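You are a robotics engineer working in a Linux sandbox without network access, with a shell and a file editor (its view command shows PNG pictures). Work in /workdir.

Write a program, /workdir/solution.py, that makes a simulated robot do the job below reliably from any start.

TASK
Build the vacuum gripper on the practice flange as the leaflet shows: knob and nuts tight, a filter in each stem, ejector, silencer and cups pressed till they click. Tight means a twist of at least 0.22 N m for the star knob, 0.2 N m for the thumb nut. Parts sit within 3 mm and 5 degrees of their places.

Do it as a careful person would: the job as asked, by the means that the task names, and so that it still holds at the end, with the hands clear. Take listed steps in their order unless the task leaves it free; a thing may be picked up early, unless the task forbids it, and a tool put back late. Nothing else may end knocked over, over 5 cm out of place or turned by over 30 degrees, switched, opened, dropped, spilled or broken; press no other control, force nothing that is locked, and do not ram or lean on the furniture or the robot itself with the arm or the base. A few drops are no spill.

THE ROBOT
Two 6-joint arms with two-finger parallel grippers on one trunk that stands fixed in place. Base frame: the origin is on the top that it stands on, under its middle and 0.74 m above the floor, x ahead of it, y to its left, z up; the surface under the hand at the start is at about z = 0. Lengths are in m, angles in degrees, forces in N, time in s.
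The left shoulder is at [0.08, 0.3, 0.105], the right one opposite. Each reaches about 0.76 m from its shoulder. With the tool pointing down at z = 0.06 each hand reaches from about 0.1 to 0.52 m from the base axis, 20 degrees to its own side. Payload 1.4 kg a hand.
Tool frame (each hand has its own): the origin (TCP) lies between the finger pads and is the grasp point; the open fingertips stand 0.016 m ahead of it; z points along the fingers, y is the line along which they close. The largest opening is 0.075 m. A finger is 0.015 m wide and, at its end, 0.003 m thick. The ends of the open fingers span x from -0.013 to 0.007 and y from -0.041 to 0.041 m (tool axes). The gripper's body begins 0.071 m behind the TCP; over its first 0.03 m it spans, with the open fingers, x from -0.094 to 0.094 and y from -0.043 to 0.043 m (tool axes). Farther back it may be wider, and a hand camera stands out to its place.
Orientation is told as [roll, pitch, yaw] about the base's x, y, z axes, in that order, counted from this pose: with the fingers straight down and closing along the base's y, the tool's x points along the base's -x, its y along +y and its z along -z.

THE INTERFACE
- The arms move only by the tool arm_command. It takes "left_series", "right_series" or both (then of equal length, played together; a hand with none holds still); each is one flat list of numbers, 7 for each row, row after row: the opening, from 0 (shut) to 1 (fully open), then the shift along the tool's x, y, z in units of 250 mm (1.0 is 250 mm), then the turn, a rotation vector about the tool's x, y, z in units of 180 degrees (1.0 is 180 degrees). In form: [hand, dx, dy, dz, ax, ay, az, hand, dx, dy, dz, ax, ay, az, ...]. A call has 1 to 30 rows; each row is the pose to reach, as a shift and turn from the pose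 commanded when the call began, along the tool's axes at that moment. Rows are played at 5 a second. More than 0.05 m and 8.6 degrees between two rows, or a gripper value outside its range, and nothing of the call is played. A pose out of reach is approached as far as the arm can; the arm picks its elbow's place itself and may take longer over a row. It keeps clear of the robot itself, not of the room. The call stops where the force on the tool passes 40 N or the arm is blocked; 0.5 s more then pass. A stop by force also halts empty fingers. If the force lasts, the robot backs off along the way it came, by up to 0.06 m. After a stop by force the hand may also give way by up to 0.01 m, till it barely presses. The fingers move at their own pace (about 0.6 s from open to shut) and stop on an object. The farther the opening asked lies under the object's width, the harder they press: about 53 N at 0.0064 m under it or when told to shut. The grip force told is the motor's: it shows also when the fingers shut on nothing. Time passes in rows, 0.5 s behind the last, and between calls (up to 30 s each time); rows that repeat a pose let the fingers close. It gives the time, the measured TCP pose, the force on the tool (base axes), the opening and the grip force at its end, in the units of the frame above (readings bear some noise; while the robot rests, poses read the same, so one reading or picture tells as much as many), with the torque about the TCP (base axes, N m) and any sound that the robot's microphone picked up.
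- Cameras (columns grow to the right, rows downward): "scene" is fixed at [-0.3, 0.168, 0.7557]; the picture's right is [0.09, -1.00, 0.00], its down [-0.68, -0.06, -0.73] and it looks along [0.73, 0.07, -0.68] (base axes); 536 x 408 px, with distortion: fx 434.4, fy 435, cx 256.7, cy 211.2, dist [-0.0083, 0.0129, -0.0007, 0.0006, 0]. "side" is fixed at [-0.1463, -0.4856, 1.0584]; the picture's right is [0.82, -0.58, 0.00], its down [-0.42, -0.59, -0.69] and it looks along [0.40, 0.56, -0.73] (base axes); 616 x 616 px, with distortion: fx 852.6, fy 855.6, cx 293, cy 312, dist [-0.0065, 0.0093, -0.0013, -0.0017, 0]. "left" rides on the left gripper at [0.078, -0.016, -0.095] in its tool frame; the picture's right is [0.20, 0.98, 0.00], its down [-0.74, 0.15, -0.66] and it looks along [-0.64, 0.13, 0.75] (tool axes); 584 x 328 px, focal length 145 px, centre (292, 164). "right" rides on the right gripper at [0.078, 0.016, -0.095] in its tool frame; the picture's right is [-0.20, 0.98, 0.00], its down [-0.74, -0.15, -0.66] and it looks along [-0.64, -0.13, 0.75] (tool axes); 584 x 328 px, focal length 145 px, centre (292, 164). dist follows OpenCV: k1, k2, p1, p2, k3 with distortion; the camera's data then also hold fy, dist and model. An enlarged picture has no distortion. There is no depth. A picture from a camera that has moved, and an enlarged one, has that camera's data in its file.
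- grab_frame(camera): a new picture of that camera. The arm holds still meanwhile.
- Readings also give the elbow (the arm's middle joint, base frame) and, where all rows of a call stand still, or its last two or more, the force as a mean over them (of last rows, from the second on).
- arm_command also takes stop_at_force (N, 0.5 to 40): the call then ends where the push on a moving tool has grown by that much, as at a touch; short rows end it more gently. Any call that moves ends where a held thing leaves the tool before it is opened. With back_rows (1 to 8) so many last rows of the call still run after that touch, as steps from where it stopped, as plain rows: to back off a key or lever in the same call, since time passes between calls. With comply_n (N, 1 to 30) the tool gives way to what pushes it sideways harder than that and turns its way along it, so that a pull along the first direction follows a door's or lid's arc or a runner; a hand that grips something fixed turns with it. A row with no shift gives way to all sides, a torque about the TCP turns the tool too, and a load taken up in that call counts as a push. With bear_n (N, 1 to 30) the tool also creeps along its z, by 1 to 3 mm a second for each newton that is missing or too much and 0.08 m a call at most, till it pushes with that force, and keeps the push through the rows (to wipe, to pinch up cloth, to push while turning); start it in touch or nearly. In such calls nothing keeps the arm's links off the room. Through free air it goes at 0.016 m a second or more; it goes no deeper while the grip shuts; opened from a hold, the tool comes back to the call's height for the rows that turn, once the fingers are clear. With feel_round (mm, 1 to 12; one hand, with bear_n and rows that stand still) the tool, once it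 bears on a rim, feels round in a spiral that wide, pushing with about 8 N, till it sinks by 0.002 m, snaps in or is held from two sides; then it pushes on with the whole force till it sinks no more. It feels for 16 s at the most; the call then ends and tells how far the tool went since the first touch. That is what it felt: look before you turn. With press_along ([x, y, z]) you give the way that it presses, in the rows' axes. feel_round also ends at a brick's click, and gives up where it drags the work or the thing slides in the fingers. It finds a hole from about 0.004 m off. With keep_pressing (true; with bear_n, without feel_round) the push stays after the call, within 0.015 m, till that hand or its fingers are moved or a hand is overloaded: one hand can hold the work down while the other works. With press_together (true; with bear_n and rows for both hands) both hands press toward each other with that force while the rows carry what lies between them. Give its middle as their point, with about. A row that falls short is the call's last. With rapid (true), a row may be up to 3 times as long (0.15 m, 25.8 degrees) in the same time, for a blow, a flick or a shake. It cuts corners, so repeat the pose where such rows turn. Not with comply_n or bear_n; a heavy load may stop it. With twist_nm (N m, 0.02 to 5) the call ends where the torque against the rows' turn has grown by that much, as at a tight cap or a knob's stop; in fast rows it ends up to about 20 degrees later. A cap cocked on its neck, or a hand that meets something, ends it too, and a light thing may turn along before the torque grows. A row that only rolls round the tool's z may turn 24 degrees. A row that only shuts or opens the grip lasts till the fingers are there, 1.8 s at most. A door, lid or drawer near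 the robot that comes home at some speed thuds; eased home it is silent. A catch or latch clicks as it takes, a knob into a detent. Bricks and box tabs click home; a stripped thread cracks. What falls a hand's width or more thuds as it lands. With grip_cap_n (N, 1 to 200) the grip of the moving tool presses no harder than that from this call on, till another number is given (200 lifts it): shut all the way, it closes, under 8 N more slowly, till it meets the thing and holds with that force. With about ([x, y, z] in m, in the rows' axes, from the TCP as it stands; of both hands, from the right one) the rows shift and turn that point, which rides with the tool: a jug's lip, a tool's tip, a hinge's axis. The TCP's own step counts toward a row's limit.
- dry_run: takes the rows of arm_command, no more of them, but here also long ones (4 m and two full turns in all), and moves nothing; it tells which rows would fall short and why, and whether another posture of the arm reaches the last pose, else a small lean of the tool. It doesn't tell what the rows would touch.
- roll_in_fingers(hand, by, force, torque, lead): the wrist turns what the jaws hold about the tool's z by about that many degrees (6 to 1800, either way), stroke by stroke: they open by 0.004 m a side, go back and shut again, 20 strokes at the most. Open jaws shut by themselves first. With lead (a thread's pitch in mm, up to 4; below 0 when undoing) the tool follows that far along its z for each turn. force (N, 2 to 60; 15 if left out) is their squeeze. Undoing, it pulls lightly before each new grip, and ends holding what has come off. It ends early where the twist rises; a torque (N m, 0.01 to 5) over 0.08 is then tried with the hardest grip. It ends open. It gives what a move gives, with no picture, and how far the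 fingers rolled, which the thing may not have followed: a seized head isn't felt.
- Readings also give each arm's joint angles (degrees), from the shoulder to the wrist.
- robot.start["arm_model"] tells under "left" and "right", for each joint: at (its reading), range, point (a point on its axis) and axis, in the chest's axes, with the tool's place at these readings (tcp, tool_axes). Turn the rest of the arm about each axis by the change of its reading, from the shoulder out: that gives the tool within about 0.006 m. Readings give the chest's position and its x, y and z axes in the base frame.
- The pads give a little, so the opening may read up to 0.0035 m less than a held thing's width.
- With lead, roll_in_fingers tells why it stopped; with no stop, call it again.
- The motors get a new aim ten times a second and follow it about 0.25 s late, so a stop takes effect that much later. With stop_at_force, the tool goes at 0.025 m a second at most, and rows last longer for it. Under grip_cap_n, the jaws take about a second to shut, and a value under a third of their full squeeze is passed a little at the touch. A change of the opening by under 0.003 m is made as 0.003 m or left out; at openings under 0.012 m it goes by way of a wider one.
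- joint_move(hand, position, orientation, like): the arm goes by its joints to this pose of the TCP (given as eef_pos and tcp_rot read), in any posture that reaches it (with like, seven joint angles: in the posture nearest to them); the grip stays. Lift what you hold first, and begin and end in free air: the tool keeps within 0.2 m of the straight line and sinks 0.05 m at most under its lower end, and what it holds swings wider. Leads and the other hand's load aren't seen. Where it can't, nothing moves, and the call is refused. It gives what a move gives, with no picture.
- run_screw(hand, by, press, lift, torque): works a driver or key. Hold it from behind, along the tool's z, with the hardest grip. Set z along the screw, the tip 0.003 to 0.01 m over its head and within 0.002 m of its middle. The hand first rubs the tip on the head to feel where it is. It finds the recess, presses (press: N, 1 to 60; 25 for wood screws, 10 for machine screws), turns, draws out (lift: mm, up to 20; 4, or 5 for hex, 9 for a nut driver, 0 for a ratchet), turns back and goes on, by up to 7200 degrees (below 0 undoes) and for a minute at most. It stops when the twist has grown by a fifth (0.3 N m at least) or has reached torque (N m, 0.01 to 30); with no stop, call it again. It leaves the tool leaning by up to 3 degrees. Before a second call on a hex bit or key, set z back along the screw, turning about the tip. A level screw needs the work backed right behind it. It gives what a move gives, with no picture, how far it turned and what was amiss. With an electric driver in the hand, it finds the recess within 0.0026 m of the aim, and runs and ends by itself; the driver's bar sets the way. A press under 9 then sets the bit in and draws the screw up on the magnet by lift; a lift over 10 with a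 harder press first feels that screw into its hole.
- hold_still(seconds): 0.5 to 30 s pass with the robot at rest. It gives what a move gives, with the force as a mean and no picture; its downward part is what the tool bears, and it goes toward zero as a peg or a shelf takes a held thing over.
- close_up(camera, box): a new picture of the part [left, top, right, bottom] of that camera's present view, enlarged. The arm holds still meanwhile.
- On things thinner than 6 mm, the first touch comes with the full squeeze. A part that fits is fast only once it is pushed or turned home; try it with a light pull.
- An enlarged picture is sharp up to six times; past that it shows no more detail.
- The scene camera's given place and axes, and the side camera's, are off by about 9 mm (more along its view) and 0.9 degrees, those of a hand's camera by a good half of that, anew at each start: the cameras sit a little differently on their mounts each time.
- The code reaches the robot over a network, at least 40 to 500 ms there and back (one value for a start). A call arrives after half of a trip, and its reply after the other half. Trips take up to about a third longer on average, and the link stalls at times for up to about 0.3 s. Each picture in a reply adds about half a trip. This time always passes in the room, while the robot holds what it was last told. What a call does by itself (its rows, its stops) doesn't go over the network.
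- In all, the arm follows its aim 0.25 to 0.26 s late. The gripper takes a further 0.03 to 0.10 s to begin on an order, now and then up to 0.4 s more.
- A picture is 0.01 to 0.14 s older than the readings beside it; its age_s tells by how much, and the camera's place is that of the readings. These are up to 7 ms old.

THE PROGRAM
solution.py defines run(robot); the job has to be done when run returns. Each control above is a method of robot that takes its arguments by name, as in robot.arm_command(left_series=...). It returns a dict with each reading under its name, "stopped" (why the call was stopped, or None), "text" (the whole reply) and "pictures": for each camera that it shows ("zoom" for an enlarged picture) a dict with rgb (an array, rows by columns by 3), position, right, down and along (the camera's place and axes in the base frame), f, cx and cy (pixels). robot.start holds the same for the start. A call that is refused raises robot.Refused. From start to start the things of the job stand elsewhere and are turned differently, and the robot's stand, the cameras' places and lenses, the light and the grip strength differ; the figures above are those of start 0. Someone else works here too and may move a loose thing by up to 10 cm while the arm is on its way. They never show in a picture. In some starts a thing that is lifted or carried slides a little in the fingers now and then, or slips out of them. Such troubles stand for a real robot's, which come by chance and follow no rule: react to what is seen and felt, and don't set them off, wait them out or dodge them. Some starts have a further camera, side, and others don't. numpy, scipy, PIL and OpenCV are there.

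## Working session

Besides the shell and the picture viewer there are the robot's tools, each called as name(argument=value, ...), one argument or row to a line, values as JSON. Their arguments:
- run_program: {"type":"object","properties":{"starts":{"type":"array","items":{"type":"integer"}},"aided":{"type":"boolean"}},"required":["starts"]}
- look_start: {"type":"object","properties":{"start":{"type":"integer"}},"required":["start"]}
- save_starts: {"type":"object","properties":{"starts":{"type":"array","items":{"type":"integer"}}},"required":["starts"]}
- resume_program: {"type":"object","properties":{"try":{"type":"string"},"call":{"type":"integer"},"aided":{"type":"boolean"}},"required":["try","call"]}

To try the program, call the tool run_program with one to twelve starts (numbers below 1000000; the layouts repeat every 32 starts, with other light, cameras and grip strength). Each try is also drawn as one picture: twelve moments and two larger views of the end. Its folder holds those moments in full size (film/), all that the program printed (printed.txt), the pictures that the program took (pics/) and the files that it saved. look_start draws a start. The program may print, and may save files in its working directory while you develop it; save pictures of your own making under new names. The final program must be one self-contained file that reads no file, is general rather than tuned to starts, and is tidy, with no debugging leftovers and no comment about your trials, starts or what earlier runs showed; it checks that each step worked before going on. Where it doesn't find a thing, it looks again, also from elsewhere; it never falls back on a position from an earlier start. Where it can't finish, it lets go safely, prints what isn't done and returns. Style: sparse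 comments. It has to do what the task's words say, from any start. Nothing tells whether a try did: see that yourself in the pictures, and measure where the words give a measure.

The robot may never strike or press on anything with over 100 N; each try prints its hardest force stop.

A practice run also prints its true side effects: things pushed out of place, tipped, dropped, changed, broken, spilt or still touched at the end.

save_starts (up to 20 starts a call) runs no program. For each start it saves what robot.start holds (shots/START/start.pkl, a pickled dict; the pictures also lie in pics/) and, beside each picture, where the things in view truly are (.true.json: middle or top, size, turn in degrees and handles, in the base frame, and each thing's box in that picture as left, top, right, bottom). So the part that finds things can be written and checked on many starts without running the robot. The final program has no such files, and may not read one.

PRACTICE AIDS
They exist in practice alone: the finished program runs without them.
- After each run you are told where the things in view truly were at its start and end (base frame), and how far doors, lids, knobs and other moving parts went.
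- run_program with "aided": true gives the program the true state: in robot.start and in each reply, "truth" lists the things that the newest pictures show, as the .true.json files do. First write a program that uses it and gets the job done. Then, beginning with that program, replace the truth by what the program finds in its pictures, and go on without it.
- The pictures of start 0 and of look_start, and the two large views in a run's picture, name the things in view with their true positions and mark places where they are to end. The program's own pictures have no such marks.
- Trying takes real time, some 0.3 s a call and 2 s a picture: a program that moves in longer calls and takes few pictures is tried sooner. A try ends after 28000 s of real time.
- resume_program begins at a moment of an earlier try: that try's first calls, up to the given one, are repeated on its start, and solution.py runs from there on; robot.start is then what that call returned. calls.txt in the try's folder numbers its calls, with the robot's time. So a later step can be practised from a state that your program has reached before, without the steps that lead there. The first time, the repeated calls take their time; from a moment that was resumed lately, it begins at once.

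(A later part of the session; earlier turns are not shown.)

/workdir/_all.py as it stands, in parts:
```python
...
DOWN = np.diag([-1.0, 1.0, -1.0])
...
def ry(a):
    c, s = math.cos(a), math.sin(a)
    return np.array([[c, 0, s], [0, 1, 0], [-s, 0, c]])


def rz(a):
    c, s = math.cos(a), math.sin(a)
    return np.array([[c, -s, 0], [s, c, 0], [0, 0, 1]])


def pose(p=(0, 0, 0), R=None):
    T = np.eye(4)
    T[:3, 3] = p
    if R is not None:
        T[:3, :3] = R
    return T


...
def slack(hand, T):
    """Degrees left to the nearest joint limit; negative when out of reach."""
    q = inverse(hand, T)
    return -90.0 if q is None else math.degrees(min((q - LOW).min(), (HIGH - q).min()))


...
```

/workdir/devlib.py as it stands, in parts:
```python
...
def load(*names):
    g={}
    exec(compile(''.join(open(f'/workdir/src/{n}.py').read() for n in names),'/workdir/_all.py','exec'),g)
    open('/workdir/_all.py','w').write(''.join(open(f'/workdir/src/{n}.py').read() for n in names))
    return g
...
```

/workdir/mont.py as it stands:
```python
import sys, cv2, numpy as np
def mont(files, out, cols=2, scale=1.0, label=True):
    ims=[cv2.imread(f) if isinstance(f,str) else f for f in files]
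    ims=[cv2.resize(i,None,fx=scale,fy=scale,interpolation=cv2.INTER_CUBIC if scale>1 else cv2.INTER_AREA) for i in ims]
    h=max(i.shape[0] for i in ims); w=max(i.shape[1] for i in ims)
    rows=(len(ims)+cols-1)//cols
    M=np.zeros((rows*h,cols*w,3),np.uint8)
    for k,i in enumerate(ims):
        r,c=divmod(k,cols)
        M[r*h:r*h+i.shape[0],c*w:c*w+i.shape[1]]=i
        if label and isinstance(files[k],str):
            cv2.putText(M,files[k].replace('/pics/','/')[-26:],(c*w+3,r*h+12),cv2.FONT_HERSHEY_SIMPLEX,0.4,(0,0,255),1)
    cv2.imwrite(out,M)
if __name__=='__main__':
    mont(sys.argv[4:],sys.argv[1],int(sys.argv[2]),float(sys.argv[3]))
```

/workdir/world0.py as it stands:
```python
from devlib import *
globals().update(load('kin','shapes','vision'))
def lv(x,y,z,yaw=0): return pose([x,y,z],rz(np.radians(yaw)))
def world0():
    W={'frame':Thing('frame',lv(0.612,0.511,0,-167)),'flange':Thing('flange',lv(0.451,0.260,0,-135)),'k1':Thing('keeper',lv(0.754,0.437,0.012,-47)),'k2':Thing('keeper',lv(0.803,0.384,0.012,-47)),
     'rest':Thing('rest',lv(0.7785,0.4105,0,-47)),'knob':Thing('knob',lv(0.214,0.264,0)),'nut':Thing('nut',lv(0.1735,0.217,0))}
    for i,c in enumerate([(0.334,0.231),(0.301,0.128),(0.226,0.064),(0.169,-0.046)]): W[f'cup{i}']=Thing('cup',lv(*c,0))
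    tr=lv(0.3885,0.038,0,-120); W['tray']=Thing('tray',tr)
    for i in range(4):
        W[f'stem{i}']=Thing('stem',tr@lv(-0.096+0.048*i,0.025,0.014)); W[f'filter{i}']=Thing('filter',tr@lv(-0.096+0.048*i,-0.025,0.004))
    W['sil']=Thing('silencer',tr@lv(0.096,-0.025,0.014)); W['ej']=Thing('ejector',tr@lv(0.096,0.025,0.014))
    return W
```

View /workdir/start0/pics/000_side.png

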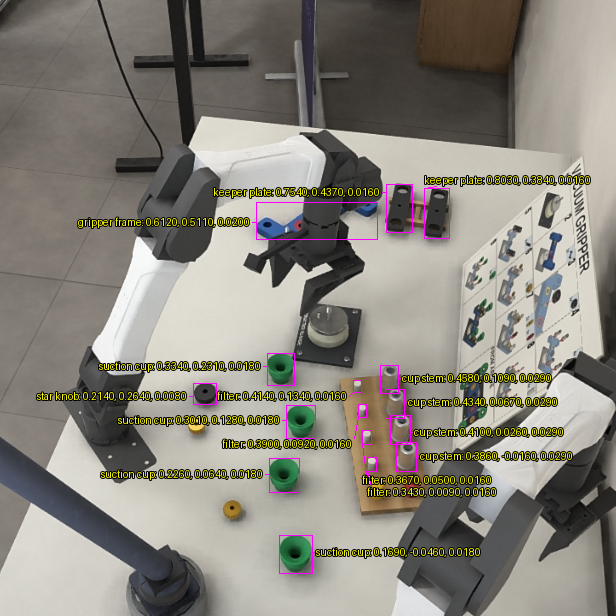

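View /workdir/start0/pics/000_scene.png

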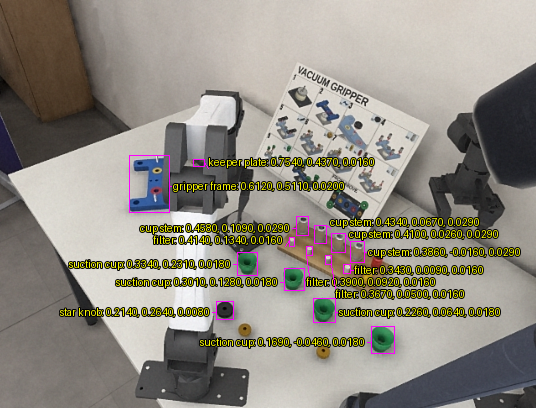

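```bash
cd /workdir; cat refine.py; cat src/t3.py; python3 -c "
import pickle
L=pickle.load(open('lay.pkl','rb'))
print(type(L), L[0].keys() if isinstance(L[0],dict) else L[0])
print(L[0])
" | cut -c1-3000; ls pics; cat shots/0/pics/000_side.true.json | head -c 1500
```

```text
from world0 import *
from scipy.spatial import cKDTree
def refine(par,sig,apply_par,fits,iters=5,h=0.25,verbose=True):
    """fits: list of (view, spreads dict, scene, camera spread). apply_par(par) updates shapes/poses."""
    names=list(sig); p0=dict(par)
    def edges(v,things,scene):
        out=[]
        for t in things:
            P,n,c=visible_edges(v,t,scene,2000); out.append((v.project(apply(t.T,P)),n,c))
        return out
    for it in range(iters):
        apply_par(par); data=[]
        for v,sp,scene,cam in fits:
            f=Fit(v,sp,scene,camera=cam,wide=False)
            f.edges=[visible_edges(v,t,f.scene,2000) for t in f.things]
            uv,n,c,J,who=f.samples()
            _,_,_,target=settle(v,uv,n,c,J*0,np.zeros(J.shape[2]),4)
            fall=v.falls((uv+n*target[:,None])[:,None],n,c,1)[:,0]
            w=strength(fall)/(1+(target/(2.0 if it<2 else 1.2))**2)**2
            data.append([f,uv,n,c,(n[:,:,None]*J).sum(1),who,target,w,np.zeros((len(uv),len(names)))])
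        for k,nm in enumerate(names):
            q=dict(par); q[nm]+=h; apply_par(q)
            for d in data:
                f,uv,n,c,_,who,_,w,G=d
                for j,(u2,n2,c2) in enumerate(edges(f.view,f.things,f.scene)):
                    m=who==j
                    if not m.any() or not len(u2): continue
                    dist,i=cKDTree(np.c_[u2,n2*8,c2*100]).query(np.c_[uv[m],n[m]*8,c[m]*100])
                    nm_=n[m]+n2[i]; nm_/=np.linalg.norm(nm_,axis=1,keepdims=True)+1e-9
                    G[m,k]=np.where(dist<12,np.clip(((u2[i]-uv[m])*nm_).sum(1)/h,-15,15),0)
        H=np.diag([1/sig[n]**2 for n in names]); b=np.array([(p0[n]-par[n])/sig[n]**2 for n in names]); rms=[]
        for f,uv,n,c,N,who,t,w,G in data:
            w=w/0.25*0.3; S=np.linalg.inv(N.T@(N*w[:,None])+np.eye(N.shape[1])); B=G.T@(N*w[:,None])
            H+=G.T@(G*w[:,None])-B@S@B.T; b+=G.T@(w*t)-B@S@(N.T@(w*t)); rms.append(np.mean(list(f.support.values())))
        s=np.linalg.solve(H,b)
        for k,nm in enumerate(names): par[nm]+=s[k]
    apply_par(par); sd=np.sqrt(np.diag(np.linalg.inv(H)))
    print(' '.join(f'{n}={par[n]:.2f}({e:.2f})' for n,e in zip(names,sd)),'support',np.round(rms,2))
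    return [Fit(v,sp,scene,camera=cam,wide=False) for v,sp,scene,cam in fits]
def hand_things(T,w): return [Thing('finger+',T@pose([0,w/2,0])),Thing('finger-',T@pose([0,-w/2,0])),Thing('palm',T)]
def run(robot):
    L=Arm(robot,'left')
    S=robot.start['pictures']
    L.go(tool_at('left',(0.36,0.3,0.2),30,0))
    for name,p in (('xz',(0.42,0.25,0.16)),('yz',(0.42,0.25,0.16))):
        d=unit(np.array(p)-S['side']['position'])
        best=None
        for sgn in (1,-1):
          for a in np.radians(np.arange(0,360,5)):
            e1=unit(np.cross(d,UP)); e2=np.cross(d,e1); z=np.cos(a)*e1+np.sin(a)*e2
            R=np.array([np.cross(sgn*d,z),sgn*d,z]).T if name=='xz' else np.array([sgn*d,np.cross(z,sgn*d),z]).T
            T=pose(p,R); s=slack('left',T)
            if z[2]<-0.1 and (best is None or s>best[0]): best=(s,T)
        print(name,best[0],np.degrees(inverse('left',best[1])))
        L.jump(best[1])
        for g in (1.0,0.0):
            L.set_grip(g); zoom(robot,L,S['side'],'side',apply(L.T,[-0.02,0,-0.04]),4.5,name)
    L.jump(tool_at('left',(0.3,0.45,0.12),0,0))
    for g in (1.0,0.75,0.5,0.25,0.0):
        L.set_grip(g); snap(robot,L,'left',[195,100,390,210],'fingers'); snap(robot,L,'left',tag='wide')
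    pickle.dump(LOG,open('log.pkl','wb'))
<class 'dict'> dict_keys(['things', 'flange', 'cams'])
{'things': [{'name': 'gripper frame', 'centre': [0.612, 0.511, 0.02], 'size': [0.208, 0.136, 0.04], 'yaw': -167.0, 'tilt': 0, 'foot_top_z': [0.0, 0.04], 'box': [368, 192, 411, 211]}, {'name': 'cup stem', 'centre': [0.458, 0.109, 0.029], 'size': [0.028, 0.028, 0.05], 'yaw': -120.0, 'tilt': 0, 'foot_top_z': [0.004, 0.054], 'box': [114, 131, 162, 163]}, {'name': 'filter', 'centre': [0.414, 0.134, 0.016], 'size': [0.012, 0.012, 0.024], 'yaw': -120.0, 'tilt': 0, 'foot_top_z': [0.004, 0.028], 'box': [147, 106, 168, 121]}, {'name': 'cup stem', 'centre': [0.434, 0.067, 0.029], 'size': [0.028, 0.028, 0.05], 'yaw': -120.0, 'tilt': 0, 'foot_top_z': [0.004, 0.054], 'box': [55, 106, 121, 139]}, {'name': 'filter', 'centre': [0.39, 0.092, 0.016], 'size': [0.012, 0.012, 0.024], 'yaw': -120.0, 'tilt': 0, 'foot_top_z': [0.004, 0.028], 'box': [93, 77, 122, 92]}, {'name': 'cup stem', 'centre': [0.41, 0.026, 0.029], 'size': [0.028, 0.028, 0.05], 'yaw': -120.0, 'tilt': 0, 'foot_top_z': [0.004, 0.054], 'box': [0, 76, 71, 109]}, {'name': 'filter', 'centre': [0.367, 0.05, 0.016], 'size': [0.012, 0.012, 0.024], 'yaw': -120.0, 'tilt': 0, 'foot_top_z': [0.004, 0.028], 'box': [24, 38, 65, 55]}, {'name': 'cup stem', 'centre': [0.386, -0.016, 0.029], 'size': [0.028, 0.028, 0.05], 'yaw': -120.0, 'tilt': 0, 'foot_top_z': [0.004, 0.054], 'box': [0, 53, 9, 72]}, {'name': 'filter', 'centre': [0.343, 0.009, 0.016], 'size': [0.012, 0.012, 0.024], 'yaw': -120.0, 'tilt': 0, 'foot_top_z': [0.004, 0.028]}, {'name': 'keeper plate', 'centre': [0.754, 0.437, 0.016], 'size': [0.034, 0.136, 0.008], 'yaw': -47.0, 'tilt': 0, 'foot_top_z': [0.012, 0.02]}, {'name': 'keeper plate', 'centre': [0.803, 0.384, 0.016], 'size': [0.034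, 0.136, 0.008], 'yaw': -47.0, 'tilt': 0, 'foot_top_z': [0.012, 0.02], 'box': [277, 249, 291, 258]}, {'name': 'star knob', 'centre': [0.214, 0.264, 0.008], 'size': [0.036, 0.036, 0.016], 'yaw': -124.0, 'tilt': 0, 'foot_top_z': [0.0, 0.016]}, {'name': 'suction cup', 'centre': [0.334, 0.231, 0.018], 'size': [0.041, 0.041, 0.035], 'yaw': -146.0, 'tilt': 0, 'foot_top_z': [0.0, 0.035], 'box': [209, 19, 259, 79]}, {'name': 'suction cup', 'centre': [0.301, 0.128, 0.018], 'size': [0.041, 0.041, 0.035], 'yaw': -155.0, 'tilt': 0, 'foot_top_z': [0.0, 0.035], 'box': [109, 0, 139, 3]}, {'name': 'suction cup', 'centre': [0.226, 0.064, 0.018], 'size': [0.041, 0.041, 0.035], 'yaw': -155.0, 'tilt': 0, 'foot_top_z': [0.0, 0.035]}, {'name': 'suction cup', 'centre': [0.169, -0.046, 0.018], 'size': [0.041, 0.041, 0.035], 'yaw': -143.0, 'tilt': 0, 'foot_top_z': [0.0, 0.035]}], 'flange': array([[-0.70586246,  0.70834892,  0.        ,  0.45181089],
       [-0.70834892, -0.70586246,  0.        ,  0.26060708],
       [ 0.        ,  0.        ,  1.        ,  0.        ],
       [ 0.        ,  0.        ,  0.        ,  1.        ]]), 'cams': {'side': array([[ 0.81883107, -0.41089507,  0.40085025, -0.1539049 ],
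       [-0.57401543, -0.59180329,  0.56592857, -0.49275726],
       [ 0.00468724, -0.69349413, -0.72044703,  1.05747106],
       [ 0.        ,  0.        ,  0.        ,  1.        ]]), 'scene': array([[ 0.09104528, -0.66687155,  0.73958982, -0.30294907],
       [-0.99565008, -0.07571619,  0.05429532,  0.1653686 ],
       [ 0.01979092, -0.74131599, -0.67086431,  0.75762015],
       [ 0.        ,  0.        ,  0.        ,  1.        ]])}}
{"time_s": 0.0, "things": [{"name": "gripper frame", "centre": [0.612, 0.511, 0.02], "size": [0.208, 0.136, 0.04], "yaw": -167.0, "tilt": 0, "foot_top_z": [0.0, 0.04], "box": [256, 202, 377, 239]}, {"name": "cup stem", "centre": [0.458, 0.109, 0.029], "size": [0.028, 0.028, 0.05], "yaw": -120.0, "tilt": 0, "foot_top_z": [0.004, 0.054], "box": [380, 365, 398, 393]}, {"name": "filter", "centre": [0.414, 0.134, 0.016], "size": [0.012, 0.012, 0.024], "yaw": -120.0, "tilt": 0, "foot_top_z": [0.004, 0.028], "box": [353, 380, 361, 392]}, {"name": "cup stem", "centre": [0.434, 0.067, 0.029], "size": [0.028, 0.028, 0.05], "yaw": -120.0, "tilt": 0, "foot_top_z": [0.004, 0.054], "box": [385, 389, 404, 418]}, {"name": "filter", "centre": [0.39, 0.092, 0.016], "size": [0.012, 0.012, 0.024], "yaw": -120.0, "tilt": 0, "foot_top_z": [0.004, 0.028], "box": [358, 404, 366, 417]}, {"name": "cup stem", "centre": [0.41, 0.026, 0.029], "size": [0.028, 0.028, 0.05], "yaw": -120.0, "tilt": 0, "foot_top_z": [0.004, 0.054], "box": [390, 415, 410, 444]}, {"name": "filter", "centre": [0.367, 0.05, 0.016], "size": [0.012, 0.012, 0.024], "yaw": -120.0, "tilt": 0, "foot_top_z": [0.004, 0.028], "box": [362, 430, 371, 444]}, {"name": "cup stem", "centre": [0.386, -0.016, 0.029], "size": [0.028, 0.028, 0.05], "yaw": -120.0, "tilt": 0, "foot_top_z": [0.004, 0.054], "box":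 [396, 442, 416, 471]}, {"name": "filter", "centre": [0.343, 0.009, 0.016], "size": [0.012, 0.012, 0.024], "yaw": -120.0, "tilt": 0, "foot_to
```

```bash
cd /workdir; cat > t.py <<'E'
from devlib import *
def tool(p,psi,tilt): return pose(p,rz(np.radians(psi))@ry(-np.radians(tilt))@DOWN)
st=pickle.load(open('shots/0/start.pkl','rb'))
print([j['range'] for j in st['arm_model']['left']['joints']] if 'joints' in st['arm_model']['left'] else st['arm_model']['left'])
for psi in (0,30,50,70,90,110):
    print('psi',psi)
    for z in (0.016,0.04,0.065,0.08,0.1,0.12,0.14):
        row=[]
        for r in np.arange(0.38,0.79,0.03):
            ok=[t for t in sorted(range(-40,91),key=abs) if slack('left',tool([0.06+r,0.3,z],psi,t))>0]
            row.append(ok[0] if ok else 99)
        print(' z',z,' '.join(f'{v:3d}' for v in row))
print('        ',' '.join(f'{r*100:3.0f}' for r in np.arange(0.38,0.79,0.03)))
L=pickle.load(open('runs/007_start0/log.pkl','rb'))
mont([l['pic']['rgb'][:,:,::-1] for l in L[:4:2]],'v/a.png',2)
E
rm -f v/*.png; python3 t.py
```

```text
{'at': [0.43, 25.7, 0.0, 78.7, 76.82, 89.74, 0.42], 'range': [[-148.0, 173.0], [-88.0, 118.0], [0.0, 0.0], [2.0, 175.0], [-88.0, 88.0], [2.0, 178.0], [-118.0, 118.0]], 'point': [[0.06, 0.3, -0.0409], [0.08, 0.2998, 0.0], [0.08, 0.2998, 0.0], [0.1945, 0.299, 0.2379], [0.4467, 0.297, 0.2351], [0.4846, 0.2968, 0.1603], [0.4444, 0.2969, 0.1258]], 'axis': [[0.0, 0.0, -1.0], [0.0076, 1.0, 0.0], [0.0, 0.0, 0.0], [0.0076, 1.0, 0.0], [0.0076, 1.0, 0.0], [0.9997, -0.0076, -0.0213], [0.0213, 0.0044, 0.9998]], 'slides': [False, False, False, False, False, False, False], 'tcp': [0.3976, 0.2964, -0.0042], 'tool_axes': [[-0.9998, 0.0002, 0.0213], [0.0001, 1.0, -0.0044], [-0.0213, -0.0044, -0.9998]]}
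psi 0
 z 0.016   0   0   0   1   8  15  22  29  35  42  50  58  68  84
 z 0.04   0   0   0   3  10  17  24  30  37  44  51  59  69  84
 z 0.065   0   0   0   6  12  19  26  32  39  46  53  61  70  85
 z 0.08   0   0   2   8  14  21  27  34  40  47  54  62  71  85
 z 0.1   0   0   5  10  16  23  29  35  42  49  56  64  73  87
 z 0.12   0   3   8  13  19  25  31  38  44  50  57  65  74  88
 z 0.14   2   6  10  15  21  27  34  40  46  52  59  67  76  90
psi 30
 z 0.016   0   0   0   0   8  16  24  31  39  47  56  66  82  99
 z 0.04   0   0   0   2  10  18  26  33  41  49  58  68  82  99
 z 0.065   0   0   0   5  13  20  28  36  43  51  59  69  83  99
 z 0.08   0   0   1   7  14  22  30  37  45  52  61  70  84  99
 z 0.1   0   0   4  10  17  25  32  39  47  54  62  72  85  99
 z 0.12   0   3   8  13  20  27  34  42  49  56  64  73  87  99
 z 0.14   2   6  11  16  23  30  37  44  51  58  66  75  89  99
psi 50
 z 0.016   0   0   0   0   6  17  28  39  50  61  73  99  99  99
 z 0.04   0   0   0   0  10  20  31  42  52  63  74  99  99  99
 z 0.065   0   0   0   4  13  24  34  45  55  65  76  99  99  99
 z 0.08   0   0   0   7  16  26  36  46  56  66  77  99  99  99
 z 0.1   0   0   4  11  19  29  39  49  59  68  78  99  99  99
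 z 0.12   0   1   8  15  23  33  43  52  61  70  80  99  99  99
 z 0.14   1   6  13  19  27  37  46  55  64  72  82  99  99  99
psi 70
 z 0.016   0   0   0   0   4  24  49  76  85  99  99  99  99  99
 z 0.04   0   0   0   0  10  30  55  78  85  99  99  99  99  99
 z 0.065   0   0   0   1  17  37  62  80  86  99  99  99  99  99
 z 0.08   0   0   0   7  23  42  66  81  86  99  99  99  99  99
 z 0.1   0   0   1  14  30  49  71  82  87  99  99  99  99  99
 z 0.12   0   0   9  23  38  56  75  84  87  99  99  99  99  99
 z 0.14   0   7  19  32  47  64  79  85  88  99  99  99  99  99
psi 90
 z 0.016   0   0   0   0   0  99  99  99  99  99  99  99  99  99
 z 0.04   0   0   0   0  99  99  99  99  99  99  99  99  99  99
 z 0.065   0   0   0   0  99  99  99  99  99  99  99  99  99  99
 z 0.08   0   0   0   0  99  99  99  99  99  99  99  99  99  99
 z 0.1   0   0   0  99  99  99  99  99  99  99  99  99  99  99
 z 0.12   0   0  99  99  99  99  99  99  99  99  99  99  99  99
 z 0.14   0  99  99  99  99  99  99  99  99  99  99  99  99  99
psi 110
 z 0.016   0   0   0   0   0  -4 -31  99  99  99  99  99  99  99
 z 0.04   0   0   0   0   0 -10 -38  99  99  99  99  99  99  99
 z 0.065   0   0   0   0  -1 -18  99  99  99  99  99  99  99  99
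 z 0.08   0   0   0   0  -6 -23  99  99  99  99  99  99  99  99
 z 0.1   0   0   0  -1 -14 -30  99  99  99  99  99  99  99  99
 z 0.12   0   0   0  -8 -21 -38  99  99  99  99  99  99  99  99
 z 0.14   0   0  -6 -17 -30  99  99  99  99  99  99  99  99  99
          38  41  44  47  50  53  56  59  62  65  68  71  74  77
```

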